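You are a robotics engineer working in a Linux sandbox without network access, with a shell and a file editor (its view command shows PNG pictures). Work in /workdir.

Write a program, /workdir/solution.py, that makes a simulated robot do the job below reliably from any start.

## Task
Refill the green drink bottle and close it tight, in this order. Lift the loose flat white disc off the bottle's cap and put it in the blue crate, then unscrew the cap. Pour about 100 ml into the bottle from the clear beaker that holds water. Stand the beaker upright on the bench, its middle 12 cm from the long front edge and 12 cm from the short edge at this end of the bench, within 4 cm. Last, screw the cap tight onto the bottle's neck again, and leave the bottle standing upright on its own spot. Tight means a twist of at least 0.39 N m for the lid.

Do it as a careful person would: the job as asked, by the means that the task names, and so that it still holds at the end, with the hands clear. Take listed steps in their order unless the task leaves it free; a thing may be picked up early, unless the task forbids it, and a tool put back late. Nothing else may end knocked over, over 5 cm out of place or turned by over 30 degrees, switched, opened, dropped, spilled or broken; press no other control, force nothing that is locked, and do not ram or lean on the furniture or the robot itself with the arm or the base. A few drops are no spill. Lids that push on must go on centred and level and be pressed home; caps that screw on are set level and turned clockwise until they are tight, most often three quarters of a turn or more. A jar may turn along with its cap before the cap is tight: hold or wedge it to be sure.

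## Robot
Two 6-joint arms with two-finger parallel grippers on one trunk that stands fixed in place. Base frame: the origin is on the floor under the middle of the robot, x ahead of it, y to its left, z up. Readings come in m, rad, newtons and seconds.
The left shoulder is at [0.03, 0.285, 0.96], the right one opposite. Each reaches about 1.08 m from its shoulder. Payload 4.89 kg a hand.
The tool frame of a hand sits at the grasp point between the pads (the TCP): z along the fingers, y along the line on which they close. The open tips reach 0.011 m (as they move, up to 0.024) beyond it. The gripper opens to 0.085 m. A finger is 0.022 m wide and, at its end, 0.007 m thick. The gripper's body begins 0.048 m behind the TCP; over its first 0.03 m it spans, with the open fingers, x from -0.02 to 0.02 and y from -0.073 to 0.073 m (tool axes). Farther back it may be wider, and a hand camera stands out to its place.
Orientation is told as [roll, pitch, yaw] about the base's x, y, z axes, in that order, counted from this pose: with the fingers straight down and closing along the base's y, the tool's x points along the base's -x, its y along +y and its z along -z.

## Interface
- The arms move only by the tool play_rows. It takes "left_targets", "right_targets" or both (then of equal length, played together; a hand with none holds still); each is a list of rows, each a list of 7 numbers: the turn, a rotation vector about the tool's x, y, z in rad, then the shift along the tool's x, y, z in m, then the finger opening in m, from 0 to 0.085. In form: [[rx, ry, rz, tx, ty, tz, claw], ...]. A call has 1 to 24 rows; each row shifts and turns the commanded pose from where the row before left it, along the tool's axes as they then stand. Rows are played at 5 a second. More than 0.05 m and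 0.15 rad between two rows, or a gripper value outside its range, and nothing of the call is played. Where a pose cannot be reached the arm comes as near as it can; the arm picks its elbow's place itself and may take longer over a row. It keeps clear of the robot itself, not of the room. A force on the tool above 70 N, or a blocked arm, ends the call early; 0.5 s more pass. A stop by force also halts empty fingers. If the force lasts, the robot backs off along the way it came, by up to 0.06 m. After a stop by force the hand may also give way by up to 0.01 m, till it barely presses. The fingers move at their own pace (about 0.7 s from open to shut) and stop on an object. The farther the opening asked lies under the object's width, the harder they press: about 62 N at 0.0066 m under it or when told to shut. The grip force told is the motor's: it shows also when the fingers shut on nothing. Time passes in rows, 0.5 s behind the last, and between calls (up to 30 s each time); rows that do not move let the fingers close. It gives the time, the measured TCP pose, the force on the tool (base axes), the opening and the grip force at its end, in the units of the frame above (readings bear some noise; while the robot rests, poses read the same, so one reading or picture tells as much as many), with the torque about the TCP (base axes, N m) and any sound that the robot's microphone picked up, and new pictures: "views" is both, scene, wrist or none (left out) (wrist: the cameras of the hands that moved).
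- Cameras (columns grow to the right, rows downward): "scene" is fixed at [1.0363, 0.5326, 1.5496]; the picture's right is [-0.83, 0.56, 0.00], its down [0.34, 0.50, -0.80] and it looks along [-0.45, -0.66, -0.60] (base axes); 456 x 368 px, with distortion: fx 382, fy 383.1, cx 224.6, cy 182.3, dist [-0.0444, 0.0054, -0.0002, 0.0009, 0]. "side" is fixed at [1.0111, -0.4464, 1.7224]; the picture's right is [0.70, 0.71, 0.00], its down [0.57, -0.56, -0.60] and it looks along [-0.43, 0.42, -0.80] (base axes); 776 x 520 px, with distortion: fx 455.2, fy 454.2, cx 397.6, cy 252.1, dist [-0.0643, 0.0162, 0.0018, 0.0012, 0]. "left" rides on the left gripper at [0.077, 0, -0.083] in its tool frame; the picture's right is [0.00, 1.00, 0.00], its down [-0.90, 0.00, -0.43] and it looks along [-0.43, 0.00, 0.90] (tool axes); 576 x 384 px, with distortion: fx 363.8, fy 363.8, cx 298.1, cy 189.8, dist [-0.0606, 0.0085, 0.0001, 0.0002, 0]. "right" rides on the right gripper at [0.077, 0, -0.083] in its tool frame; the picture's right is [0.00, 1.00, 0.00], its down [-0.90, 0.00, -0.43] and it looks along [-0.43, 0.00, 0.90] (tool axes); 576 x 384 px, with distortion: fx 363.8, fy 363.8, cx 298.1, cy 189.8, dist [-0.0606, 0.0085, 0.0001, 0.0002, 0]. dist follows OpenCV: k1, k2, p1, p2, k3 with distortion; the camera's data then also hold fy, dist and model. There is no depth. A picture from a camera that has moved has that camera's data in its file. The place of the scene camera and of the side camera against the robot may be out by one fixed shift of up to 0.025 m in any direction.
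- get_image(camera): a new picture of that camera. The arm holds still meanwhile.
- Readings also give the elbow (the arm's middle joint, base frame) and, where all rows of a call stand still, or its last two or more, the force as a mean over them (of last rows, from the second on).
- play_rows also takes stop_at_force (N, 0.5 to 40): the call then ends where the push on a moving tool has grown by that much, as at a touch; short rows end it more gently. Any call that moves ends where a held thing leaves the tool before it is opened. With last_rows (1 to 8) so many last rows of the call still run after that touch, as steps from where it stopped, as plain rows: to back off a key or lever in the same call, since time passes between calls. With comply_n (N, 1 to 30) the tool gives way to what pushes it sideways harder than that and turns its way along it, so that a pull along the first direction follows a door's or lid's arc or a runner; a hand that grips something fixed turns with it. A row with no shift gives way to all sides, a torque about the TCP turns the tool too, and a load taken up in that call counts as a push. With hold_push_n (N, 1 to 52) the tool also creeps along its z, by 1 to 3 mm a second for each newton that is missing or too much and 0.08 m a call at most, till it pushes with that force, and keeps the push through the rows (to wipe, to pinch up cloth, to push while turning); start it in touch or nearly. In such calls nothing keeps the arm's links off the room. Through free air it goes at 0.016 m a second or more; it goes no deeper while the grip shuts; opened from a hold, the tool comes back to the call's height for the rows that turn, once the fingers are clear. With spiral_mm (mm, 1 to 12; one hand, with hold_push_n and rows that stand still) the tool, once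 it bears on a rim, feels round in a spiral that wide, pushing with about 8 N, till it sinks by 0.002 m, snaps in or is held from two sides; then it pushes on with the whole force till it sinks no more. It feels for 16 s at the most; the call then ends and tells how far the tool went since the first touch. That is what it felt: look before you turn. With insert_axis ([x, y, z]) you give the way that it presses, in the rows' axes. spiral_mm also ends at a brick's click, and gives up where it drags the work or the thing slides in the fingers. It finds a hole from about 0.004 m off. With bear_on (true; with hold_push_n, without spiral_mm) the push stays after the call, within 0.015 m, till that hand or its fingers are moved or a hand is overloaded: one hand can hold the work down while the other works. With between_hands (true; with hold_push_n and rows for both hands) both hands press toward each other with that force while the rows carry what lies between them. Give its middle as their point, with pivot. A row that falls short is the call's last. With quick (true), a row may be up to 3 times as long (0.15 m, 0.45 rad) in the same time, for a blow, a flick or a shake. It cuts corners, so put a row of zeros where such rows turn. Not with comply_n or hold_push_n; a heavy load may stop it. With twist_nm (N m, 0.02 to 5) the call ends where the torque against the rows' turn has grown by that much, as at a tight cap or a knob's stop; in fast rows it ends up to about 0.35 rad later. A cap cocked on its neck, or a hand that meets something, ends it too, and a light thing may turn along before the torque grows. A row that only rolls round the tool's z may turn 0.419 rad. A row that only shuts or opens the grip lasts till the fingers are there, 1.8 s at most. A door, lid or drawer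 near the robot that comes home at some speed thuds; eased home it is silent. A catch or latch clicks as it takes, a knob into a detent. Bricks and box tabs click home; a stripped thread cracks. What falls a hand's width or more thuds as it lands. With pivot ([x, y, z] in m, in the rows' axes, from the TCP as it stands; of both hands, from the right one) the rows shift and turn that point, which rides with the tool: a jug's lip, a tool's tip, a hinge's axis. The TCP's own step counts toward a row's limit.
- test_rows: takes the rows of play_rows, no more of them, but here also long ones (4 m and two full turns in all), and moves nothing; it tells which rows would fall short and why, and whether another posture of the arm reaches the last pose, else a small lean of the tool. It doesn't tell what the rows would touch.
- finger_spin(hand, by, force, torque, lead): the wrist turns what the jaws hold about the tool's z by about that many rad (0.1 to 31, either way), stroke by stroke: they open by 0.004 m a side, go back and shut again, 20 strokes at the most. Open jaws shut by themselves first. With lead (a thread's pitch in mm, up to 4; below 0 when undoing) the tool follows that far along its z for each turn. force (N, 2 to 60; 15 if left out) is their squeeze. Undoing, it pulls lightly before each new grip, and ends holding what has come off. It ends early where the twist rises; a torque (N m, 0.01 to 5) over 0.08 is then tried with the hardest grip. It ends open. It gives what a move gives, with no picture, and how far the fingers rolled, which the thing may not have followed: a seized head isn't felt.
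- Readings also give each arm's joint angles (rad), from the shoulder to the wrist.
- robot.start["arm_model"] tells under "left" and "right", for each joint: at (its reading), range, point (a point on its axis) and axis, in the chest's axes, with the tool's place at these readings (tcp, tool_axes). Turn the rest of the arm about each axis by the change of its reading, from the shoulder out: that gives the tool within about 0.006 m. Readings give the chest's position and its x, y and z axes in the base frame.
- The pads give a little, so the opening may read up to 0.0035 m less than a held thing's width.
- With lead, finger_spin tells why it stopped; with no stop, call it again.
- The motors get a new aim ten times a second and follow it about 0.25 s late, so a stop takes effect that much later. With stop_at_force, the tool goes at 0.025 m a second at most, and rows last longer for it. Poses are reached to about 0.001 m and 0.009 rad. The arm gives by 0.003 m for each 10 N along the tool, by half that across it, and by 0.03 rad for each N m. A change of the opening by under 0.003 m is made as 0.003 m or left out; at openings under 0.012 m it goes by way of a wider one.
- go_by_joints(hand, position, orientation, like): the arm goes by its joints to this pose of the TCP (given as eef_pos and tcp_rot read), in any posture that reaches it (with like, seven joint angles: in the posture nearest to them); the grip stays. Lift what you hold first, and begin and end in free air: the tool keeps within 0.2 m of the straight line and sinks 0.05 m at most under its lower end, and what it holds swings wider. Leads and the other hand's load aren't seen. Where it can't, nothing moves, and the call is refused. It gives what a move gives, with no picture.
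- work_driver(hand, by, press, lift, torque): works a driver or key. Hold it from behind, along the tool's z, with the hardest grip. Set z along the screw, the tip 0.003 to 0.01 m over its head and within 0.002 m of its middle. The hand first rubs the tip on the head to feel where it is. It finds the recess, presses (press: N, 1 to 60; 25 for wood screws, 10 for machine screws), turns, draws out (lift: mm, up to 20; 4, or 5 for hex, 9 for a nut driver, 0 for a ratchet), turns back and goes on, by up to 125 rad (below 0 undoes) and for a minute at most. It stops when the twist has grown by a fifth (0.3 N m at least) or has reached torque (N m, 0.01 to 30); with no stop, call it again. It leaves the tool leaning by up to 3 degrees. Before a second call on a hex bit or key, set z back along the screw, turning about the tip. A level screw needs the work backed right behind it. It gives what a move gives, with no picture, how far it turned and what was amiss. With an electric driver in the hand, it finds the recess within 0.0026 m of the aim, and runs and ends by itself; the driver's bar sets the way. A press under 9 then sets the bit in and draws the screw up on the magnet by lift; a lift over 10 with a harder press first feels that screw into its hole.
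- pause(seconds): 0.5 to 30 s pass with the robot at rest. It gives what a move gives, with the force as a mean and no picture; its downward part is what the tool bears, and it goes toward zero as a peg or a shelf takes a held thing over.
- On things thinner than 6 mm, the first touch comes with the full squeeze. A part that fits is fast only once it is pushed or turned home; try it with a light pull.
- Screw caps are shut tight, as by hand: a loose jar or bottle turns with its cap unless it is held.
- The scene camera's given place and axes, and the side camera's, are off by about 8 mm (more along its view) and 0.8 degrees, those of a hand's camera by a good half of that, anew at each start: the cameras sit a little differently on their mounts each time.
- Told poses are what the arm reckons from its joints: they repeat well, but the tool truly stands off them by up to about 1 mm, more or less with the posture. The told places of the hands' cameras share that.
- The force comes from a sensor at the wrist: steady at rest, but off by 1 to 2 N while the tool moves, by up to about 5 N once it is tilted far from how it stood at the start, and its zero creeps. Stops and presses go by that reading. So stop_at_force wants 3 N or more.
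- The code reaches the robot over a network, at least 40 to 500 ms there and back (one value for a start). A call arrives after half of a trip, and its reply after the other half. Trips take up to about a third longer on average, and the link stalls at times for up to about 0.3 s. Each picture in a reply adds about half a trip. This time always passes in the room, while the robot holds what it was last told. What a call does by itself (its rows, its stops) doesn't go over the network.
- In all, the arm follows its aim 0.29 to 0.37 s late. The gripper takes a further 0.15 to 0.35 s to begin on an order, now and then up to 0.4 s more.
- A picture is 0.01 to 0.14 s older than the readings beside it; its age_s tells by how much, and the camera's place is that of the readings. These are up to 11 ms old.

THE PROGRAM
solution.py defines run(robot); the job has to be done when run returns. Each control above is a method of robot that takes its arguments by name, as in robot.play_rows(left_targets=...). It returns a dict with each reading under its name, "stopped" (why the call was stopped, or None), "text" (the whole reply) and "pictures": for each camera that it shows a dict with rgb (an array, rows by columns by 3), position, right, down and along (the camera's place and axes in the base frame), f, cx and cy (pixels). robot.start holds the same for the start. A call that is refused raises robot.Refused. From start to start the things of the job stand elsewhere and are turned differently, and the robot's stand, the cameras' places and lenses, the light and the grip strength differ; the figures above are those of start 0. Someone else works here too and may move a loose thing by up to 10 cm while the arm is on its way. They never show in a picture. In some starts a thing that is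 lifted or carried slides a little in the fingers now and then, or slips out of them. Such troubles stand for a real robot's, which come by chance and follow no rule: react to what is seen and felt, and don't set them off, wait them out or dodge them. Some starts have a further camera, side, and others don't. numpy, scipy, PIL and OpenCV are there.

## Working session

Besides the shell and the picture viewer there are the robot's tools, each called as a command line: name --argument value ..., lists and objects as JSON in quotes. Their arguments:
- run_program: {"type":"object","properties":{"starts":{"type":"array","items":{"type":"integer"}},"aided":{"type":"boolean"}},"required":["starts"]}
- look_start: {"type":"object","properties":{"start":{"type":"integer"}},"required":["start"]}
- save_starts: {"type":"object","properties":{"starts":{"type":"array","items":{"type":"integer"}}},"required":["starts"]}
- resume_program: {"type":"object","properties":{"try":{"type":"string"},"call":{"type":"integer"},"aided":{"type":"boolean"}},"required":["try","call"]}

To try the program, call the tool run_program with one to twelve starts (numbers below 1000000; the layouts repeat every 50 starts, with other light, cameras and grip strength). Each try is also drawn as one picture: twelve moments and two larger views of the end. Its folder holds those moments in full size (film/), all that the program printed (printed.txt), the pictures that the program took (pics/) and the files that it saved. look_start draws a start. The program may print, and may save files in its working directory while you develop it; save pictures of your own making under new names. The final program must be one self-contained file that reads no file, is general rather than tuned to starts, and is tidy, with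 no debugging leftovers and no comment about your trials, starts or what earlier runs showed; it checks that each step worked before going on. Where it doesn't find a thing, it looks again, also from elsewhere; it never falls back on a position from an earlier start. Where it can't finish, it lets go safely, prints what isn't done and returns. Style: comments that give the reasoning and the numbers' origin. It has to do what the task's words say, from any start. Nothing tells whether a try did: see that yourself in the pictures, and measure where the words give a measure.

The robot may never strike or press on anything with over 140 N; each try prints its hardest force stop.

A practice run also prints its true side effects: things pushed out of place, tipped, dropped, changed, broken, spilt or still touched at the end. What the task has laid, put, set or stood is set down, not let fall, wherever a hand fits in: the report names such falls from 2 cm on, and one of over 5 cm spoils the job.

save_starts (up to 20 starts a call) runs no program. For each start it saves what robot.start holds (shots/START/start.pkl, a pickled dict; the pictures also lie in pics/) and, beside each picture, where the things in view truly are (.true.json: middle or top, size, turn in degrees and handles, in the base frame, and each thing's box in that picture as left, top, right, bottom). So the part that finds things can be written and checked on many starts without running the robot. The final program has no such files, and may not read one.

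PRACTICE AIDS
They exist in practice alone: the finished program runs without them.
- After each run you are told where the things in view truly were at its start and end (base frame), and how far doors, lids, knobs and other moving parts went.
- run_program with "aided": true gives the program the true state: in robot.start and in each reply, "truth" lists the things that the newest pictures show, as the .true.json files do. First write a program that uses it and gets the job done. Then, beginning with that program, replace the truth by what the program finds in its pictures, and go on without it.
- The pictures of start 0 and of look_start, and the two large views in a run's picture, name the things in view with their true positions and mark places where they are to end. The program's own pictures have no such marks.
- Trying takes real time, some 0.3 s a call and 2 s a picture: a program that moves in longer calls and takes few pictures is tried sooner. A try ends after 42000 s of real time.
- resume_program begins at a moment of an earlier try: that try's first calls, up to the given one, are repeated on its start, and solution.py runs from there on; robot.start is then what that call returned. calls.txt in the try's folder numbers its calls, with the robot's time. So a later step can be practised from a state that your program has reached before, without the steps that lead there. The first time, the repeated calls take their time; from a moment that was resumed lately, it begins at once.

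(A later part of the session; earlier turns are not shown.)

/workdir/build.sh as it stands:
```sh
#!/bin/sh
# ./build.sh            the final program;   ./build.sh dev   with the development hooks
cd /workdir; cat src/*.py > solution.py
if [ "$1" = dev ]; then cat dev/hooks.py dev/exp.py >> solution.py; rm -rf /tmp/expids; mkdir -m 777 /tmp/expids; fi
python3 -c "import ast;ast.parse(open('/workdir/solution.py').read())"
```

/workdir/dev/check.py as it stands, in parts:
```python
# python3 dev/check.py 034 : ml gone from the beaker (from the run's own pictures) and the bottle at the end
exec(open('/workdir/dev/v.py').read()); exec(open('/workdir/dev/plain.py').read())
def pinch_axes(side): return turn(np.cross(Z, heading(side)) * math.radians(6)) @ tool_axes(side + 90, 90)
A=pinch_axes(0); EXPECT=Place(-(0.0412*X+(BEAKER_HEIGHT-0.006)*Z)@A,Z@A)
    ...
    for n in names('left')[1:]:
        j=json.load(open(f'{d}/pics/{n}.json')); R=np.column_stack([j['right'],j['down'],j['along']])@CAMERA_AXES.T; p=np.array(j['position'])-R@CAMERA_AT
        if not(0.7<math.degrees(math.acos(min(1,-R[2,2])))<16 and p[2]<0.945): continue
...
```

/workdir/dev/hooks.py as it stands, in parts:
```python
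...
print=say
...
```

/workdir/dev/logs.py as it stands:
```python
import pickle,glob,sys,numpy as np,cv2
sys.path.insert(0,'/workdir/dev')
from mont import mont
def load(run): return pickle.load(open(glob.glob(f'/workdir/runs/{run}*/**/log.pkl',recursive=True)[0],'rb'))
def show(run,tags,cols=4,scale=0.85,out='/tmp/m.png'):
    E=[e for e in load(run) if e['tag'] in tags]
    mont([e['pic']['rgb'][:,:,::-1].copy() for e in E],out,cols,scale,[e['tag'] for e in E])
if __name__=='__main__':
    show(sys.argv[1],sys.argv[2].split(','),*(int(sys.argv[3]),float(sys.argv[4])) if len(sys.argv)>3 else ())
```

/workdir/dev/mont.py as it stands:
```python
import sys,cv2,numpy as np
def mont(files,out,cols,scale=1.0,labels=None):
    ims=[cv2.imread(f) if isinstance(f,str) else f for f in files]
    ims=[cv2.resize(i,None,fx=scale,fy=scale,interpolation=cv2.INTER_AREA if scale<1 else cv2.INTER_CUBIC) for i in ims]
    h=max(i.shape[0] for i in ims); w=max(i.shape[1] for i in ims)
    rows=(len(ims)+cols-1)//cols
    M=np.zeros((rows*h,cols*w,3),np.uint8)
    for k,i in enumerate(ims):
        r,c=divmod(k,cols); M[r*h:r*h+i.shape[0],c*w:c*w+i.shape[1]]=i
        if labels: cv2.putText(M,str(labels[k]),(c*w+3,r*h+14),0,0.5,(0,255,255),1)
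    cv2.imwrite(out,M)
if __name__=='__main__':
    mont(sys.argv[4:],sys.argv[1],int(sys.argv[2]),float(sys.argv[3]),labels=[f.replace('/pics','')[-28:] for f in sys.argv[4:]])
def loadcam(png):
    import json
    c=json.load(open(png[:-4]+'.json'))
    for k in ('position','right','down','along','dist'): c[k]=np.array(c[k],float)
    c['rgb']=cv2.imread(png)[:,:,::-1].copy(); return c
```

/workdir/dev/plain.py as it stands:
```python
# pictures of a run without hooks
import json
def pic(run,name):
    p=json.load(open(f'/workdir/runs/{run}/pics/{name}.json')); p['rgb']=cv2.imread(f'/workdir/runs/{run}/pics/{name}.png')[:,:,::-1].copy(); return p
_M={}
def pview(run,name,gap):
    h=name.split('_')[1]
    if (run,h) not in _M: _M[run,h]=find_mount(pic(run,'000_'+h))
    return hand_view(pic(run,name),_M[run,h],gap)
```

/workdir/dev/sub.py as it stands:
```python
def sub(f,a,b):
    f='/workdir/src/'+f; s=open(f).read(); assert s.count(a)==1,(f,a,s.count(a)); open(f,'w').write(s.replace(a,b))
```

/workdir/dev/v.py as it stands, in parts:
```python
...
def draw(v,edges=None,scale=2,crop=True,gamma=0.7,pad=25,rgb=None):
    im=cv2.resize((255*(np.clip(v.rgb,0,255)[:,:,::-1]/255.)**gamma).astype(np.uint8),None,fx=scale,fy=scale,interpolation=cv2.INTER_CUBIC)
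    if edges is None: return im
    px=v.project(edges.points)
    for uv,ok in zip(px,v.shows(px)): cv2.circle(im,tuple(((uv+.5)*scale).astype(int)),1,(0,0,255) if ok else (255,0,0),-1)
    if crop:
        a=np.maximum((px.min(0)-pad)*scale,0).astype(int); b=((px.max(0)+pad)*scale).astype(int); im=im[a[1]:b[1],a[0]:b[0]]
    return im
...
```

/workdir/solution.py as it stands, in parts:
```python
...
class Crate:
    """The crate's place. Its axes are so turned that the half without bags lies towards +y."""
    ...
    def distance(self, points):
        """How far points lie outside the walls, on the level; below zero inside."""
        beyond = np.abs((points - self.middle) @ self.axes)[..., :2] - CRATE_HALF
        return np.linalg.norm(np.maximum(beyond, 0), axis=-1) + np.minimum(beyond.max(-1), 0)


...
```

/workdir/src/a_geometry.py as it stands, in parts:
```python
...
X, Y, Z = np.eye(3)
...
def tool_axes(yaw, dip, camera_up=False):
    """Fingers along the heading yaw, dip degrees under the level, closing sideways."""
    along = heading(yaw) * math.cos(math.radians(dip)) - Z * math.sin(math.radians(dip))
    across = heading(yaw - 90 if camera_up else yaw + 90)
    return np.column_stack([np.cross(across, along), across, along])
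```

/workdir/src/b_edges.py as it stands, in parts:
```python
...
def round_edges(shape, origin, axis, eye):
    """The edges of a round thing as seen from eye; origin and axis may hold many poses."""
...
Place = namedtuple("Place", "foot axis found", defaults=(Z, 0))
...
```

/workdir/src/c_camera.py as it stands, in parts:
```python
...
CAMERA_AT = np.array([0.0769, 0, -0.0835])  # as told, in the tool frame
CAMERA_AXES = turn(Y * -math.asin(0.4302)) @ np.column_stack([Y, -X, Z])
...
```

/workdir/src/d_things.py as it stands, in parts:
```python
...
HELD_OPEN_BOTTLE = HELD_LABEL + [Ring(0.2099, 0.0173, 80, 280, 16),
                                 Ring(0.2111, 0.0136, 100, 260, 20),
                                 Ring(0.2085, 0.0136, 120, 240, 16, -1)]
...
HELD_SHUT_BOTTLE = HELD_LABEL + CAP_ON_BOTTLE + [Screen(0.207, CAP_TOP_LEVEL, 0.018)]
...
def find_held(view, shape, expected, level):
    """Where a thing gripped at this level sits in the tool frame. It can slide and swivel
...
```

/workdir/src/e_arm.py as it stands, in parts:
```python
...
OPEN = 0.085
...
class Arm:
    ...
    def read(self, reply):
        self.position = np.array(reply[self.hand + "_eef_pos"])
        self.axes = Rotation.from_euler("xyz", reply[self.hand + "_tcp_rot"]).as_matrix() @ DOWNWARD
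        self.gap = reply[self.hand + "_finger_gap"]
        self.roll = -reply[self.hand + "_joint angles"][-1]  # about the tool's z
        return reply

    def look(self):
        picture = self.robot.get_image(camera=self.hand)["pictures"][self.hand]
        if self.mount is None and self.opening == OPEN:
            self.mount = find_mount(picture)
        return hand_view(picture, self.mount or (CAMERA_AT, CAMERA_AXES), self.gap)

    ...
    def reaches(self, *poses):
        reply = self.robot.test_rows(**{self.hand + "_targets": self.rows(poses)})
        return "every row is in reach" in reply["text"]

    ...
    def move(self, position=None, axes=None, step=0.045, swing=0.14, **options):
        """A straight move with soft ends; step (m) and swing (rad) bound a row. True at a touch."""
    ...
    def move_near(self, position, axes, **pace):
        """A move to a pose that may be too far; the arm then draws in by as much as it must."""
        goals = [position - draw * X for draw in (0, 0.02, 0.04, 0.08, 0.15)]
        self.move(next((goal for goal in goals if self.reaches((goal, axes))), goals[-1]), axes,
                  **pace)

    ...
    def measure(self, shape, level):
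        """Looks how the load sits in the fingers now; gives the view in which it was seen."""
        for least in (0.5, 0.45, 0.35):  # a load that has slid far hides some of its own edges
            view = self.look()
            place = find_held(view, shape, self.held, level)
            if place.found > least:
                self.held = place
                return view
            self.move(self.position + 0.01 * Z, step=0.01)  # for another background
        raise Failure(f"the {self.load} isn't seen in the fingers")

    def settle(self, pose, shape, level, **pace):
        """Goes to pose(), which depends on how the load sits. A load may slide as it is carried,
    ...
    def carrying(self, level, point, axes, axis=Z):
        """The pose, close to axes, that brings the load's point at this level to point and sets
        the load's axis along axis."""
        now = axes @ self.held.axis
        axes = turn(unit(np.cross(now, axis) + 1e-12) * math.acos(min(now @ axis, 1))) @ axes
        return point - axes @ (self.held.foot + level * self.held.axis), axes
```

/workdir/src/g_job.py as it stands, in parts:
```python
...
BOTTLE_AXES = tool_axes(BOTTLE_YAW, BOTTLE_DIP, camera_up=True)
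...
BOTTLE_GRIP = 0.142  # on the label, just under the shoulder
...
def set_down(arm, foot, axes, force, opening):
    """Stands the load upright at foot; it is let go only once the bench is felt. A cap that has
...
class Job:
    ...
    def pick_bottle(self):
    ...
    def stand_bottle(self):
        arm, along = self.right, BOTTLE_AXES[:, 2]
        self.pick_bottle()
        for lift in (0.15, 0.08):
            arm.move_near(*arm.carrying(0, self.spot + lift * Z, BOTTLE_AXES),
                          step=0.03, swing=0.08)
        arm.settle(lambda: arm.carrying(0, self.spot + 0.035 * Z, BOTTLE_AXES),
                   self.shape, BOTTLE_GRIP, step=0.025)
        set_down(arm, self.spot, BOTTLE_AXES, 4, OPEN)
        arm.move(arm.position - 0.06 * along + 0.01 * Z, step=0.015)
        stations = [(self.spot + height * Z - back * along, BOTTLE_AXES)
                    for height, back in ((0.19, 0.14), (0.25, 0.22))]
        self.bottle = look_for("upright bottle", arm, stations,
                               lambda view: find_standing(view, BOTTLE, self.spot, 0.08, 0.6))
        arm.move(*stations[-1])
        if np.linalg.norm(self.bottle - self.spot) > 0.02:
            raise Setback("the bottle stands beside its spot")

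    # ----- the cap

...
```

run_program --starts '[300,301,304,307,310,313,316,319,323,326,330,334]'

```text
start 300: the program ran to its end; ended at 446 s after 245 calls; force stops 0; side effects: none; picture: runs/037_start300/film.png
truly, at the start (base frame, m): plastic lid middle [0.96, -0.115, 1.014], turned -90.0 degrees; sample crate middle [0.715, -0.178, 0.83], turned -11.0 degrees; drink bottle middle [0.96, -0.115, 0.892], turned -35.0 degrees; beaker middle [0.79, 0.188, 0.841], turned 167.0 degrees; lab bench middle [1.027, -1.615, 0.39], turned -90.0 degrees
truly, at the end (base frame, m): plastic lid middle [0.735, -0.24, 0.789], turned -125.0 degrees; sample crate middle [0.715, -0.178, 0.83], turned -11.0 degrees; drink bottle middle [0.96, -0.114, 0.892], turned -40.0 degrees; beaker middle [0.669, 0.146, 0.841], turned 168.0 degrees; lab bench middle [1.027, -1.615, 0.39], turned -90.0 degrees; lid middle [0.96, -0.114, 1.0], turned -4.0 degrees; sample bag middle [0.771, -0.113, 0.836], turned 79.0 degrees; sample bag middle [0.751, -0.097, 0.842], turned 79.0 degrees; sample bag middle [0.714, -0.101, 0.845], turned 79.0 degrees; sample bag middle [0.738, -0.1, 0.837], turned 79.0 degrees; sample bag middle [0.703, -0.087, 0.841], turned 79.0 degrees; sample bag middle [0.679, -0.088, 0.848], turned 79.0 degrees; sample bag middle [0.665, -0.091, 0.845], turned 79.0 degrees; silica gel packet middle [0.904, -0.412, 0.783], turned -84.0 degrees; test order form middle [0.824, -0.46, 0.78], its own corners [[0.793, -0.564, 0.78], [0.912, -0.523, 0.78], [0.854, -0.357, 0.78], [0.736, -0.397, 0.78]], 100% lying open; lid middle [1.102, -0.297, 0.86], turned -90.0 degrees
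Trying again: the bottle had slid in the fingers.

start 301: the program ran to its end; ended at 403 s after 189 calls; force stops 0; side effects: none; picture: runs/037_start301/film.png
truly, at the start (base frame, m): plastic lid middle [0.91, -0.015, 1.014], turned -90.0 degrees; sample crate middle [0.708, -0.042, 0.83], turned 0.0 degrees; drink bottle middle [0.91, -0.015, 0.892], turned -35.0 degrees; beaker middle [0.782, 0.301, 0.841], turned -141.0 degrees; lab bench middle [0.977, -1.515, 0.39], turned -90.0 degrees
truly, at the end (base frame, m): plastic lid middle [0.739, -0.1, 0.789], turned -114.0 degrees; sample crate middle [0.708, -0.042, 0.83], turned 0.0 degrees; drink bottle middle [0.91, -0.015, 0.892], turned -38.0 degrees; beaker middle [0.621, 0.245, 0.841], turned -141.0 degrees; lab bench middle [0.977, -1.515, 0.39], turned -90.0 degrees; lid middle [0.91, -0.015, 1.0], turned -9.0 degrees; sample bag middle [0.692, 0.033, 0.845], turned 90.0 degrees; sample bag middle [0.75, 0.033, 0.836], turned 90.0 degrees; sample bag middle [0.727, 0.045, 0.842], turned 90.0 degrees; sample bag middle [0.715, 0.039, 0.837], turned 90.0 degrees; sample bag middle [0.656, 0.039, 0.848], turned 90.0 degrees; sample bag middle [0.642, 0.033, 0.845], turned 90.0 degrees; sample bag middle [0.679, 0.045, 0.841], turned 90.0 degrees; silica gel packet middle [0.854, -0.312, 0.783], turned -84.0 degrees; test order form middle [0.774, -0.36, 0.78], its own corners [[0.743, -0.464, 0.78], [0.862, -0.423, 0.78], [0.804, -0.257, 0.78], [0.686, -0.297, 0.78]], 100% lying open; lid middle [1.052, -0.197, 0.86], turned -90.0 degrees
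truly, parts that move: left gas strut turns from -40 (shut) to 25 (open) degrees: -0 at the start, -0 to -0 on the way, -0 at the end

start 304: the program ran to its end; ended at 409 s after 240 calls; force stops 0; side effects: drink was pushed out of place; drink is still touched; picture: runs/037_start304/film.png
truly, at the start (base frame, m): plastic lid middle [0.96, -0.065, 1.014], turned -90.0 degrees; sample crate middle [0.732, -0.109, 0.83], turned 11.0 degrees; drink bottle middle [0.96, -0.065, 0.892], turned -35.0 degrees; beaker middle [0.898, 0.252, 0.841], turned 12.0 degrees; lab bench middle [1.027, -1.565, 0.39], turned -90.0 degrees
truly, at the end (base frame, m): plastic lid middle [0.77, -0.161, 0.789], turned -106.0 degrees; sample crate middle [0.732, -0.109, 0.83], turned 11.0 degrees; drink bottle middle [0.942, -0.066, 0.96], turned -40.0 degrees; beaker middle [0.67, 0.195, 0.841], turned 64.0 degrees; lab bench middle [1.027, -1.565, 0.39], turned -90.0 degrees; lid middle [0.942, -0.068, 1.068], turned -6.0 degrees; cotton wad middle [1.093, -0.098, 0.824]; sample cup middle [1.095, -0.16, 0.825], turned -90.0 degrees; drinking glass middle [0.939, 0.121, 0.838], turned -90.0 degrees; sample bag middle [0.758, -0.028, 0.836], turned 101.0 degrees; lens tissue box middle [1.102, -0.122, 0.797], turned -86.0 degrees; sample bag middle [0.734, -0.02, 0.842], turned 101.0 degrees; lid middle [1.102, -0.247, 0.86], turned -90.0 degrees; sample bag middle [0.723, -0.028, 0.837], turned 101.0 degrees; sample bag middle [0.701, -0.039, 0.845], turned 101.0 degrees; plastic tub middle [1.102, -0.247, 0.832], turned -90.0 degrees
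Stopped: the bottle isn't seen in the fingers.
Not done: stand the bottle on its spot.
While letting go: the right arm can't reach [ 0.97 -0.06  0.95].

start 307: the program ran to its end; ended at 358 s after 197 calls; force stops 0; side effects: none; picture: runs/037_start307/film.png
truly, at the start (base frame, m): plastic lid middle [0.91, -0.065, 1.014], turned -90.0 degrees; sample crate middle [0.688, -0.089, 0.83], turned -96.0 degrees; drink bottle middle [0.91, -0.065, 0.892], turned -35.0 degrees; beaker middle [0.861, 0.242, 0.841], turned -145.0 degrees; lab bench middle [0.977, -1.565, 0.39], turned -90.0 degrees
truly, at the end (base frame, m): plastic lid middle [0.631, -0.056, 0.789], turned -30.0 degrees; sample crate middle [0.688, -0.089, 0.83], turned -96.0 degrees; drink bottle middle [0.911, -0.064, 0.892], turned -36.0 degrees; beaker middle [0.618, 0.197, 0.841], turned -85.0 degrees; lab bench middle [0.977, -1.565, 0.39], turned -90.0 degrees; lid middle [0.911, -0.064, 1.0], turned -8.0 degrees; sample bag middle [0.773, -0.117, 0.842], turned -6.0 degrees; sample bag middle [0.758, -0.138, 0.836], turned -6.0 degrees; sample bag middle [0.768, -0.104, 0.837], turned -6.0 degrees; sample bag middle [0.764, -0.08, 0.845], turned -6.0 degrees; sample bag middle [0.778, -0.068, 0.841], turned -6.0 degrees; sample bag middle [0.774, -0.045, 0.848], turned -6.0 degrees; sample bag middle [0.769, -0.031, 0.845], turned -6.0 degrees; silica gel packet middle [0.854, -0.362, 0.783], turned -84.0 degrees; test order form middle [0.774, -0.41, 0.78], its own corners [[0.743, -0.514, 0.78], [0.862, -0.473, 0.78], [0.804, -0.307, 0.78], [0.686, -0.347, 0.78]], 100% lying open; lid middle [1.052, -0.247, 0.86], turned -90.0 degrees

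start 310: the program ran to its end; ended at 321 s after 183 calls; force stops 0; side effects: none; picture: runs/037_start310/film.png
truly, at the start (base frame, m): plastic lid middle [0.91, -0.064, 1.014], turned -90.0 degrees; sample crate middle [0.641, -0.089, 0.83], turned -86.0 degrees; drink bottle middle [0.91, -0.064, 0.892], turned -35.0 degrees; beaker middle [0.583, 0.119, 0.841], turned -98.0 degrees; lab bench middle [0.977, -1.565, 0.39], turned -90.0 degrees
truly, at the end (base frame, m): plastic lid middle [0.581, -0.067, 0.789], turned -23.0 degrees; sample crate middle [0.641, -0.089, 0.83], turned -86.0 degrees; drink bottle middle [0.91, -0.063, 0.892], turned -39.0 degrees; beaker middle [0.619, 0.197, 0.841], turned -94.0 degrees; lab bench middle [0.977, -1.565, 0.39], turned -90.0 degrees; lid middle [0.91, -0.063, 1.0], turned -5.0 degrees; sample bag middle [0.729, -0.102, 0.842], turned 4.0 degrees; sample bag middle [0.719, -0.126, 0.836], turned 4.0 degrees; sample bag middle [0.722, -0.091, 0.837], turned 4.0 degrees; sample bag middle [0.715, -0.068, 0.845], turned 4.0 degrees; sample bag middle [0.726, -0.054, 0.841], turned 4.0 degrees; sample bag middle [0.718, -0.031, 0.848], turned 4.0 degrees; sample bag middle [0.712, -0.018, 0.845], turned 4.0 degrees; silica gel packet middle [0.854, -0.362, 0.783], turned -84.0 degrees; test order form middle [0.774, -0.41, 0.78], its own corners [[0.744, -0.514, 0.78], [0.862, -0.473, 0.78], [0.804, -0.306, 0.78], [0.686, -0.347, 0.78]], 100% lying open; lid middle [1.052, -0.247, 0.86], turned -90.0 degrees

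start 313: the program ran to its end; ended at 327 s after 189 calls; force stops 0; side effects: none; picture: runs/037_start313/film.png
truly, at the start (base frame, m): plastic lid middle [0.91, -0.064, 1.014], turned -90.0 degrees; sample crate middle [0.648, -0.117, 0.83], turned -98.0 degrees; drink bottle middle [0.91, -0.064, 0.892], turned -35.0 degrees; beaker middle [0.638, 0.102, 0.841], turned -84.0 degrees; lab bench middle [0.977, -1.565, 0.39], turned -90.0 degrees
truly, at the end (base frame, m): plastic lid middle [0.596, -0.081, 0.789], turned -34.0 degrees; sample crate middle [0.648, -0.117, 0.83], turned -98.0 degrees; drink bottle middle [0.911, -0.065, 0.892], turned -38.0 degrees; beaker middle [0.62, 0.197, 0.841], turned -84.0 degrees; lab bench middle [0.977, -1.565, 0.39], turned -90.0 degrees; lid middle [0.911, -0.065, 1.0], turned -10.0 degrees; sample bag middle [0.732, -0.148, 0.842], turned -8.0 degrees; sample bag middle [0.725, -0.111, 0.845], turned -8.0 degrees; sample bag middle [0.717, -0.168, 0.836], turned -8.0 degrees; sample bag middle [0.727, -0.135, 0.837], turned -8.0 degrees; sample bag middle [0.738, -0.099, 0.841], turned -8.0 degrees; sample bag middle [0.736, -0.076, 0.848], turned -8.0 degrees; sample bag middle [0.732, -0.061, 0.845], turned -8.0 degrees; silica gel packet middle [0.854, -0.362, 0.783], turned -84.0 degrees; test order form middle [0.774, -0.41, 0.78], its own corners [[0.744, -0.514, 0.78], [0.862, -0.473, 0.78], [0.804, -0.306, 0.78], [0.686, -0.347, 0.78]], 100% lying open; lid middle [1.052, -0.247, 0.86], turned -90.0 degrees

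start 316: the program ran to its end; ended at 371 s after 198 calls; force stops 0; side effects: none; picture: runs/037_start316/film.png
truly, at the start (base frame, m): plastic lid middle [0.86, -0.014, 1.014], turned -90.0 degrees; sample crate middle [0.618, 0.01, 0.83], turned -84.0 degrees; drink bottle middle [0.86, -0.014, 0.892], turned -35.0 degrees; beaker middle [0.657, 0.313, 0.841], turned 168.0 degrees; lab bench middle [0.927, -1.515, 0.39], turned -90.0 degrees
truly, at the end (base frame, m): plastic lid middle [0.557, 0.032, 0.789], turned -19.0 degrees; sample crate middle [0.618, 0.01, 0.83], turned -84.0 degrees; drink bottle middle [0.858, -0.014, 0.892], turned -38.0 degrees; beaker middle [0.567, 0.245, 0.841], turned 169.0 degrees; lab bench middle [0.927, -1.515, 0.39], turned -90.0 degrees; lid middle [0.858, -0.014, 1.0], turned -42.0 degrees; sample bag middle [0.697, -0.024, 0.836], turned 6.0 degrees; sample bag middle [0.706, 0.0, 0.842], turned 6.0 degrees; sample bag middle [0.699, 0.011, 0.837], turned 6.0 degrees; sample bag middle [0.691, 0.034, 0.845], turned 6.0 degrees; sample bag middle [0.702, 0.048, 0.841], turned 6.0 degrees; sample bag middle [0.693, 0.07, 0.848], turned 6.0 degrees; sample bag middle [0.686, 0.084, 0.845], turned 6.0 degrees; silica gel packet middle [0.804, -0.312, 0.783], turned -84.0 degrees; test order form middle [0.724, -0.36, 0.78], its own corners [[0.694, -0.464, 0.78], [0.812, -0.423, 0.78], [0.754, -0.256, 0.78], [0.636, -0.297, 0.78]], 100% lying open; lid middle [1.002, -0.197, 0.86], turned -90.0 degrees
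truly, parts that move: left gas strut turns from -40 (shut) to 25 (open) degrees: -0 at the start, -0 to -0 on the way, -0 at the end; left strut rod slides from -10 (shut) to 135 (open) mm: 0.2 at the start, 0.2 to 0.2 on the way, 0.2 at the end

start 319: the program ran to its end; ended at 358 s after 196 calls; force stops 0; side effects: none; picture: runs/037_start319/film.png
truly, at the start (base frame, m): plastic lid middle [0.91, -0.064, 1.014], turned -90.0 degrees; sample crate middle [0.68, -0.089, 0.83], turned -104.0 degrees; drink bottle middle [0.91, -0.064, 0.892], turned -35.0 degrees; beaker middle [0.884, 0.229, 0.841], turned 1.0 degrees; lab bench middle [0.977, -1.565, 0.39], turned -90.0 degrees
truly, at the end (base frame, m): plastic lid middle [0.63, -0.045, 0.789], turned -39.0 degrees; sample crate middle [0.68, -0.089, 0.83], turned -104.0 degrees; drink bottle middle [0.91, -0.062, 0.892], turned -36.0 degrees; beaker middle [0.619, 0.198, 0.841], turned 90.0 degrees; lab bench middle [0.977, -1.565, 0.39], turned -90.0 degrees; lid middle [0.91, -0.062, 1.0], turned -7.0 degrees; sample bag middle [0.76, -0.128, 0.842], turned -14.0 degrees; sample bag middle [0.743, -0.148, 0.836], turned -14.0 degrees; sample bag middle [0.757, -0.091, 0.845], turned -14.0 degrees; sample bag middle [0.757, -0.115, 0.837], turned -14.0 degrees; sample bag middle [0.772, -0.081, 0.841], turned -14.0 degrees; sample bag middle [0.771, -0.058, 0.848], turned -14.0 degrees; sample bag middle [0.769, -0.043, 0.845], turned -14.0 degrees; silica gel packet middle [0.854, -0.362, 0.783], turned -84.0 degrees; test order form middle [0.774, -0.41, 0.78], its own corners [[0.744, -0.514, 0.78], [0.862, -0.473, 0.78], [0.804, -0.306, 0.78], [0.686, -0.347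, 0.78]], 100% lying open; lid middle [1.052, -0.247, 0.86], turned -90.0 degrees

start 323: the program ran to its end; ended at 398 s after 195 calls; force stops 0; side effects: none; picture: runs/037_start323/film.png
truly, at the start (base frame, m): plastic lid middle [0.86, -0.114, 1.014], turned -90.0 degrees; sample crate middle [0.6, -0.162, 0.83], turned -106.0 degrees; drink bottle middle [0.86, -0.114, 0.892], turned -35.0 degrees; beaker middle [0.736, 0.181, 0.841], turned 5.0 degrees; lab bench middle [0.927, -1.615, 0.39], turned -90.0 degrees
truly, at the end (base frame, m): plastic lid middle [0.554, -0.116, 0.789], turned -43.0 degrees; sample crate middle [0.6, -0.162, 0.83], turned -106.0 degrees; drink bottle middle [0.861, -0.113, 0.892], turned -40.0 degrees; beaker middle [0.57, 0.147, 0.841], turned 11.0 degrees; lab bench middle [0.927, -1.615, 0.39], turned -90.0 degrees; lid middle [0.861, -0.113, 1.0], turned 53.0 degrees; sample bag middle [0.679, -0.204, 0.842], turned -16.0 degrees; sample bag middle [0.677, -0.167, 0.845], turned -16.0 degrees; sample bag middle [0.676, -0.191, 0.837], turned -16.0 degrees; sample bag middle [0.661, -0.223, 0.836], turned -16.0 degrees; sample bag middle [0.692, -0.157, 0.841], turned -16.0 degrees; sample bag middle [0.693, -0.134, 0.848], turned -16.0 degrees; sample bag middle [0.691, -0.119, 0.845], turned -16.0 degrees; silica gel packet middle [0.804, -0.412, 0.783], turned -84.0 degrees; test order form middle [0.724, -0.46, 0.78], its own corners [[0.694, -0.564, 0.78], [0.812, -0.523, 0.78], [0.754, -0.356, 0.78], [0.636, -0.397, 0.78]], 100% lying open; lid middle [1.002, -0.297, 0.86], turned -90.0 degrees

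start 326: the program ran to its end; ended at 332 s after 190 calls; force stops 0; side effects: none; picture: runs/037_start326/film.png
truly, at the start (base frame, m): plastic lid middle [0.91, -0.065, 1.014], turned -90.0 degrees; sample crate middle [0.661, -0.074, 0.83], turned 86.0 degrees; drink bottle middle [0.91, -0.065, 0.892], turned -35.0 degrees; beaker middle [0.684, 0.254, 0.841], turned 117.0 degrees; lab bench middle [0.977, -1.565, 0.39], turned -90.0 degrees; sample bag middle [0.576, -0.121, 0.848], turned 176.0 degrees; sample bag middle [0.581, -0.135, 0.845], turned 176.0 degrees; sample bag middle [0.572, -0.098, 0.841], turned 176.0 degrees; sample bag middle [0.585, -0.085, 0.845], turned 176.0 degrees; sample bag middle [0.576, -0.049, 0.842], turned 176.0 degrees; sample bag middle [0.581, -0.062, 0.837], turned 176.0 degrees; sample bag middle [0.589, -0.027, 0.836], turned 176.0 degrees
truly, at the end (base frame, m): plastic lid middle [0.716, -0.046, 0.789], turned -32.0 degrees; sample crate middle [0.661, -0.074, 0.83], turned 86.0 degrees; drink bottle middle [0.91, -0.063, 0.892], turned -37.0 degrees; beaker middle [0.619, 0.197, 0.841], turned 117.0 degrees; lab bench middle [0.977, -1.565, 0.39], turned -90.0 degrees; lid middle [0.91, -0.063, 1.0], turned -6.0 degrees; sample bag middle [0.581, -0.135, 0.845], turned 176.0 degrees; sample bag middle [0.576, -0.121, 0.848], turned 176.0 degrees; sample bag middle [0.585, -0.085, 0.845], turned 176.0 degrees; sample bag middle [0.572, -0.098, 0.841], turned 176.0 degrees; sample bag middle [0.581, -0.062, 0.837], turned 176.0 degrees; sample bag middle [0.576, -0.049, 0.842], turned 176.0 degrees; sample bag middle [0.589, -0.027, 0.836], turned 176.0 degrees; silica gel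 packet middle [0.854, -0.362, 0.783], turned -84.0 degrees; test order form middle [0.774, -0.41, 0.78], its own corners [[0.743, -0.514, 0.78], [0.862, -0.473, 0.78], [0.804, -0.307, 0.78], [0.686, -0.347, 0.78]], 100% lying open; lid middle [1.052, -0.247, 0.86], turned -90.0 degrees

start 330: the program ran to its end; ended at 442 s after 243 calls; force stops 0; side effects: none; picture: runs/037_start330/film.png
truly, at the start (base frame, m): plastic lid middle [0.91, -0.064, 1.014], turned -90.0 degrees; sample crate middle [0.661, -0.107, 0.83], turned 82.0 degrees; drink bottle middle [0.91, -0.064, 0.892], turned -35.0 degrees; beaker middle [0.741, 0.118, 0.841], turned -115.0 degrees; lab bench middle [0.977, -1.565, 0.39], turned -90.0 degrees; sample bag middle [0.574, -0.148, 0.848], turned 172.0 degrees; sample bag middle [0.578, -0.163, 0.845], turned 172.0 degrees; sample bag middle [0.571, -0.125, 0.841], turned 172.0 degrees; sample bag middle [0.584, -0.113, 0.845], turned 172.0 degrees; sample bag middle [0.577, -0.076, 0.842], turned 172.0 degrees; sample bag middle [0.582, -0.089, 0.837], turned 172.0 degrees
truly, at the end (base frame, m): plastic lid middle [0.721, -0.087, 0.789], turned -34.0 degrees; sample crate middle [0.661, -0.107, 0.83], turned 82.0 degrees; drink bottle middle [0.913, -0.063, 0.892], turned -40.0 degrees; beaker middle [0.619, 0.197, 0.841], turned -114.0 degrees; lab bench middle [0.977, -1.565, 0.39], turned -90.0 degrees; lid middle [0.913, -0.063, 1.0], turned -3.0 degrees; sample bag middle [0.578, -0.163, 0.845], turned 172.0 degrees; sample bag middle [0.574, -0.148, 0.848], turned 172.0 degrees; sample bag middle [0.584, -0.113, 0.845], turned 172.0 degrees; sample bag middle [0.571, -0.125, 0.841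], turned 172.0 degrees; sample bag middle [0.582, -0.089, 0.837], turned 172.0 degrees; sample bag middle [0.577, -0.076, 0.842], turned 172.0 degrees; sample bag middle [0.592, -0.056, 0.836], turned 172.0 degrees; silica gel packet middle [0.854, -0.362, 0.783], turned -84.0 degrees; test order form middle [0.774, -0.41, 0.78], its own corners [[0.744, -0.514, 0.78], [0.862, -0.473, 0.78], [0.804, -0.306, 0.78], [0.686, -0.347, 0.78]], 100% lying open; lid middle [1.052, -0.247, 0.86], turned -90.0 degrees
Trying again: the bottle had slid in the fingers.

start 334: the program ran to its end; ended at 359 s after 191 calls; force stops 0; side effects: none; picture: runs/037_start334/film.png
truly, at the start (base frame, m): plastic lid middle [0.91, -0.014, 1.014], turned -90.0 degrees; sample crate middle [0.658, -0.024, 0.83], turned -93.0 degrees; drink bottle middle [0.91, -0.014, 0.892], turned -35.0 degrees; beaker middle [0.761, 0.166, 0.841], turned -90.0 degrees; lab bench middle [0.977, -1.515, 0.39], turned -90.0 degrees
truly, at the end (base frame, m): plastic lid middle [0.6, 0.009, 0.789], turned -27.0 degrees; sample crate middle [0.658, -0.024, 0.83], turned -93.0 degrees; drink bottle middle [0.91, -0.014, 0.892], turned -38.0 degrees; beaker middle [0.62, 0.246, 0.841], turned -88.0 degrees; lab bench middle [0.977, -1.515, 0.39], turned -90.0 degrees; lid middle [0.91, -0.014, 1.0], turned -160.0 degrees; sample bag middle [0.744, -0.048, 0.842], turned -3.0 degrees; sample bag middle [0.73, -0.07, 0.836], turned -3.0 degrees; sample bag middle [0.738, -0.036, 0.837], turned -3.0 degrees; sample bag middle [0.734, -0.012, 0.845], turned -3.0 degrees; sample bag middle [0.747, 0.001, 0.841], turned -3.0 degrees; sample bag middle [0.742, 0.024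, 0.848], turned -3.0 degrees; sample bag middle [0.737, 0.038, 0.845], turned -3.0 degrees; silica gel packet middle [0.854, -0.312, 0.783], turned -84.0 degrees; test order form middle [0.774, -0.36, 0.78], its own corners [[0.744, -0.464, 0.78], [0.862, -0.423, 0.78], [0.804, -0.256, 0.78], [0.686, -0.297, 0.78]], 100% lying open; lid middle [1.052, -0.197, 0.86], turned -90.0 degrees
```

```bash
cd /workdir; python3 dev/check.py 037; cat > /tmp/t.py <<'E'
exec(open('/workdir/dev/v.py').read()); exec(open('/workdir/dev/plain.py').read())
R='037_start304'
ns=sorted(os.path.basename(f)[:3] for f in glob.glob(f'/workdir/runs/{R}/pics/*_right.png')); print(ns)
BA=tool_axes(35,18,True); along=BA[:,2]
held=Place((-0.142*Z+0.006*along)@BA, Z@BA); ims=[]
for n in ns:
    j=json.load(open(f'/workdir/runs/{R}/pics/{n}_right.json')); A=np.column_stack([j['right'],j['down'],j['along']])@CAMERA_AXES.T; t=np.array(j['position'])-A@CAMERA_AT
    if int(n)<56: continue
    sh=HELD_OPEN_BOTTLE if 100<int(n)<205 else HELD_SHUT_BOTTLE
    v=pview(R,n+'_right',0.055); p=find_held(v,sh,held,0.142)
    if p.found>.5: held=p
    print(n,'grip pt',((p.foot+0.142*p.axis)*1000).round(1),'lean',round(math.degrees(math.atan2(p.axis[2],p.axis[0])),1),round(p.found,2),'tcp',(t*1000).round(),'dip',round(math.degrees(math.asin(-A[2,2])),1))
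    im=cv2.resize(draw(v.in_tool,round_edges(sh,p.foot,p.axis,v.in_tool.position),scale=1,crop=False),(432,288),interpolation=cv2.INTER_AREA); cv2.putText(im,n,(5,20),0,.7,(0,255,255),2); ims.append(im)
ims=ims[-9:]
cv2.imwrite('/tmp/m.png',np.vstack([np.hstack(ims[k:k+3]) for k in range(0,9,3)]))
E
python3 /tmp/t.py
```

```text
037_start300 beaker ml [266, 174, 171, 171, 171] gone 95 | printed: Trying again: the bottle had slid in the fingers.
037_start301 beaker ml [261, 160, 160, 160] gone 101 | printed: 
037_start304 beaker ml [263, 162, 160, 160] gone 103 | printed: Stopped: the bottle isn't seen in the fingers. / Not done: stand the bottle on its spot. / While letting go: the right arm can't reach [ 0.97 -0.06  0.95].
037_start307 beaker ml [339, 238, 238, 238] gone 101 | printed: 
037_start310 beaker ml [340, 244, 244, 243] gone 97 | printed: 
037_start313 beaker ml [329, 228, 228, 228] gone 101 | printed: 
037_start316 beaker ml [281, 178, 177, 176] gone 105 | printed: 
037_start319 beaker ml [292, 187, 188, 188] gone 104 | printed: 
037_start323 beaker ml [296, 204, 205, 204] gone 92 | printed: 
037_start326 beaker ml [264, 169, 167, 167, 166] gone 98 | printed: 
037_start330 beaker ml [315, 223, 223, 223] gone 92 | printed: Trying again: the bottle had slid in the fingers.
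037_start334 beaker ml [249, 147, 147, 147] gone 102 | printed: 
['000', '002', '012', '015', '017', '027', '040', '045', '047', '050', '064', '066', '067', '139', '141', '192', '194', '222', '230', '232', '235', '237', '240', '242', '245', '248', '250', '252', '255', '257', '260']
064 grip pt [-0.2  0.2  9.9] lean -17.3 0.77 tcp [ 574.   98. 1070.] dip 17.6
066 grip pt [-0.2  0.2  9.8] lean -17.3 0.79 tcp [ 572.   94. 1071.] dip 17.5
067 grip pt [-0.2  0.2  9.9] lean -17.3 0.77 tcp [ 572.   95. 1070.] dip 17.5
139 grip pt [-3.5 -0.2  8.6] lean -18.5 0.7 tcp [ 561.  107. 1072.] dip 17.8
141 grip pt [-3.6 -0.3  8.7] lean -18.5 0.68 tcp [ 563.  108. 1075.] dip 19.2
192 grip pt [-4.8 -0.1  5.6] lean -21.6 0.64 tcp [ 574.   96. 1073.] dip 18.5
194 grip pt [-4.8 -0.1  5.6] lean -21.6 0.64 tcp [ 577.   97. 1074.] dip 21.3
222 grip pt [-3.9  0.   1.6] lean -22.3 0.69 tcp [ 576.   98. 1068.] dip 21.9
230 grip pt [ -4.   -0.6 -10.3] lean -25.9 0.46 tcp [959. -66. 961.] dip 22.6
232 grip pt [ -4.   -0.5 -10.2] lean -25.9 0.46 tcp [959. -65. 971.] dip 22.6
235 grip pt [ -2.7  -0.1 -11.2] lean -25.8 0.45 tcp [964. -61. 959.] dip 24.6
237 grip pt [ -3.7  -0.3 -10.2] lean -25.8 0.33 tcp [962. -62. 969.] dip 24.5
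240 grip pt [ -2.8  -0.4 -11.1] lean -25.9 0.32 tcp [963. -62. 966.] dip 24.6
242 grip pt [ -3.5  -0.3 -10.4] lean -25.8 0.33 tcp [961. -62. 975.] dip 24.6
245 grip pt [ -3.5  -0.3 -10.4] lean -25.8 0.36 tcp [961. -62. 978.] dip 24.5
248 grip pt [ -2.7  -0.1 -11.3] lean -25.9 0.45 tcp [962. -61. 968.] dip 24.6
250 grip pt [ -3.7  -0.8 -10.7] lean -25.9 0.49 tcp [961. -61. 977.] dip 24.5
252 grip pt [ -3.6  -0.2 -10.3] lean -25.8 0.31 tcp [960. -62. 979.] dip 24.6
255 grip pt [ -3.5  -0.2 -10.4] lean -25.8 0.35 tcp [962. -61. 964.] dip 24.9
257 grip pt [-5.1  0.4 -8.7] lean -25.8 0.38 tcp [961. -62. 973.] dip 24.8
260 grip pt [ -3.6  -0.2 -10.3] lean -25.8 0.3 tcp [961. -62. 976.] dip 24.6
```

View /tmp/m.png

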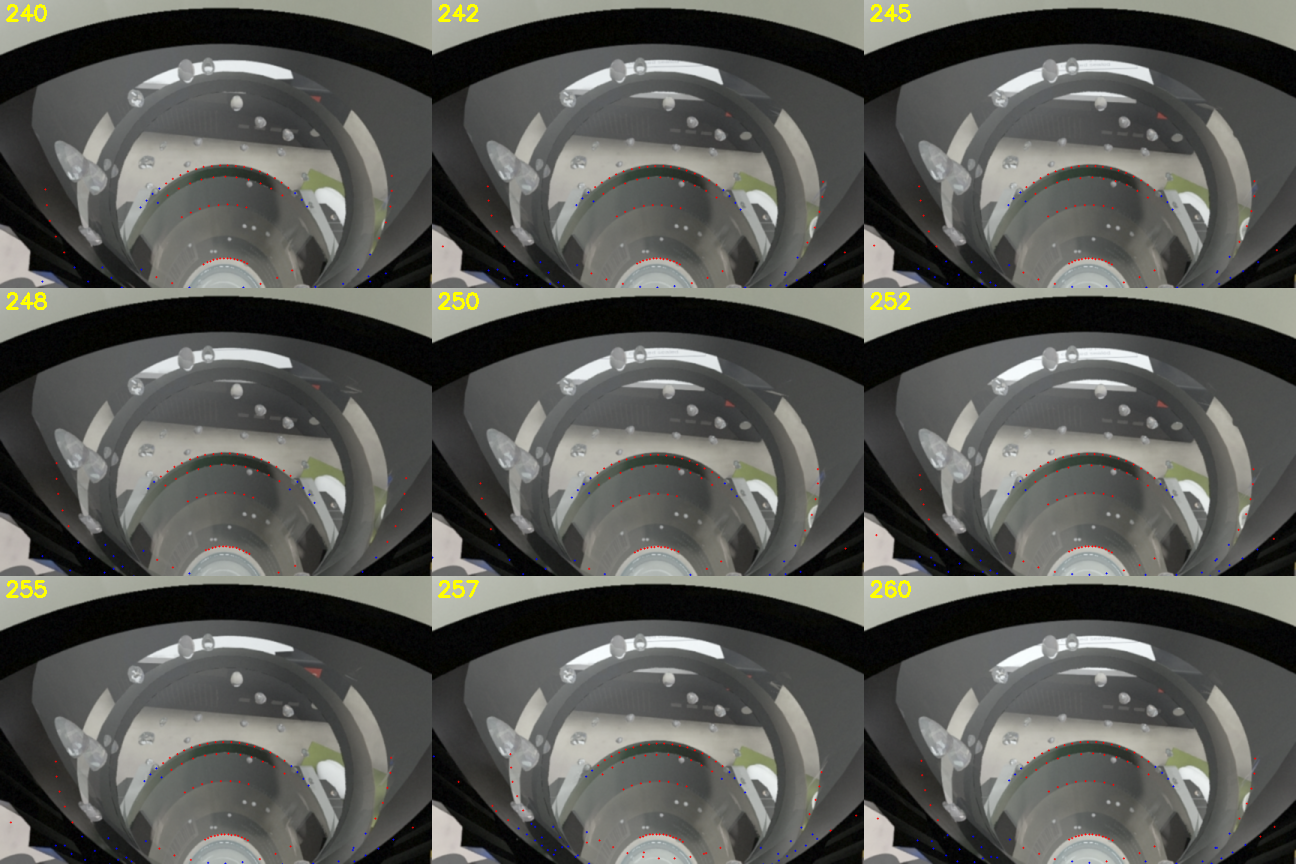

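```bash
cd /workdir; cat > /tmp/t.py <<'E'
exec(open('/workdir/dev/v.py').read()); import json
G=[]
for d in glob.glob('/workdir/shots/*'):
    T={}
    for f in glob.glob(d+'/**/*.true.json',recursive=True):
        j=json.load(open(f)); 
        for t in (j['things'] if isinstance(j,dict) else j): T[t['name']]=t
    if 'sample crate' in T and 'drink bottle' in T:
        c=T['sample crate']; b=np.array(T['drink bottle']['centre']); cr=Crate(*c['centre'][:2],math.radians(c['yaw']))
        G.append((round(1000*(float(cr.distance(b))-.032)),round(1000*(float(cr.distance(b-.024*X))-.032)),b[0],os.path.basename(d)))
print(len(G),sorted(G)[:8],[g for g in sorted(G) if g[2]>.95][:5],c['size'])
E
python3 /tmp/t.py
python3 - <<'E'
exec(open('/workdir/dev/sub.py').read())
sub('e_arm.py','''        """Looks how the load sits in the fingers now; gives the view in which it was seen."""
        for least in (0.5, 0.45, 0.35):  # a load that has slid far hides some of its own edges
            view = self.look()
            place = find_held(view, shape, self.held, level)
            if place.found > least:
                self.held = place
                return view
            self.move(self.position + 0.01 * Z, step=0.01)  # for another background
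''','''        """Looks how the load sits in the fingers now; gives the view in which it was seen. A load
        that has slid far shows few of its edges; then two looks have to agree."""
        feet = []
        for _ in range(4):
            view = self.look()
            place = find_held(view, shape, self.held, level)
            agrees = any(np.linalg.norm(place.foot - foot) < 0.003 for foot in feet)
            if place.found > (0.25 if agrees else 0.5):
                self.held = place
                return view
            feet.append(place.foot)
            self.move(self.position + 0.01 * Z, step=0.01)  # for another background
''')
sub('g_job.py','''        self.pick_bottle()
        for lift in (0.15, 0.08):
            arm.move_near(*arm.carrying(0, self.spot + lift * Z, BOTTLE_AXES),
                          step=0.03, swing=0.08)
        arm.settle(lambda: arm.carrying(0, self.spot + 0.035 * Z, BOTTLE_AXES),
                   self.shape, BOTTLE_GRIP, step=0.025)
        set_down(arm, self.spot, BOTTLE_AXES, 4, OPEN)
''','''        self.pick_bottle()

        def over(foot, lift):
            return arm.carrying(0, foot + lift * Z, BOTTLE_AXES)

        def in_reach():
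            """If the bottle has slid towards the palm, a far spot is just out of reach. It is
            then stood a little short of it, and taken anew if that is too far off."""
            feet = [self.spot - draw * X for draw in (0, 0.008, 0.016, 0.024)]
            return next((foot for foot in feet if arm.reaches(over(foot, 0.035), over(foot, 0))),
                        feet[-1])

        for lift in (0.15, 0.08):
            arm.move_near(*over(self.spot, lift), step=0.03, swing=0.08)
        arm.settle(lambda: over(in_reach(), 0.035), self.shape, BOTTLE_GRIP, step=0.025)
        set_down(arm, in_reach(), BOTTLE_AXES, 4, OPEN)
''')
sub('g_job.py','self.bottle - self.spot) > 0.02:','self.bottle - self.spot) > 0.014:')
E
cd /workdir; ./build.sh; awk 'length>100{print FILENAME": "FNR": "length": "$0}' solution.py; sed -n 186,200p runs/037_start304/calls.txt | tr '\n' ';'
```

```text
60 [(30, 7, np.float64(0.86), '33'), (34, 10, np.float64(0.86), '56'), (34, 10, np.float64(0.86), '6'), (35, 12, np.float64(0.91), '19'), (36, 12, np.float64(0.91), '57'), (36, 12, np.float64(0.91), '7'), (44, 20, np.float64(0.96), '47'), (44, 21, np.float64(0.86), '43')] [(44, 20, np.float64(0.96), '47'), (44, 21, np.float64(0.96), '31'), (44, 21, np.float64(0.96), '58'), (44, 21, np.float64(0.96), '8'), (53, 30, np.float64(0.96), '37')] [0.225, 0.3, 0.1]
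186 342.1 s get_image;187 343.8 s test_rows;188 344.0 s test_rows;189 347.9 s play_rows;190 348.1 s test_rows;191 349.8 s play_rows;192 351.2 s play_rows;193 351.3 s get_image;194 354.1 s play_rows;195 354.3 s get_image;196 356.6 s play_rows;197 357.6 s play_rows;198 357.7 s get_image;199 360.9 s play_rows;200 361.1 s get_image;
```

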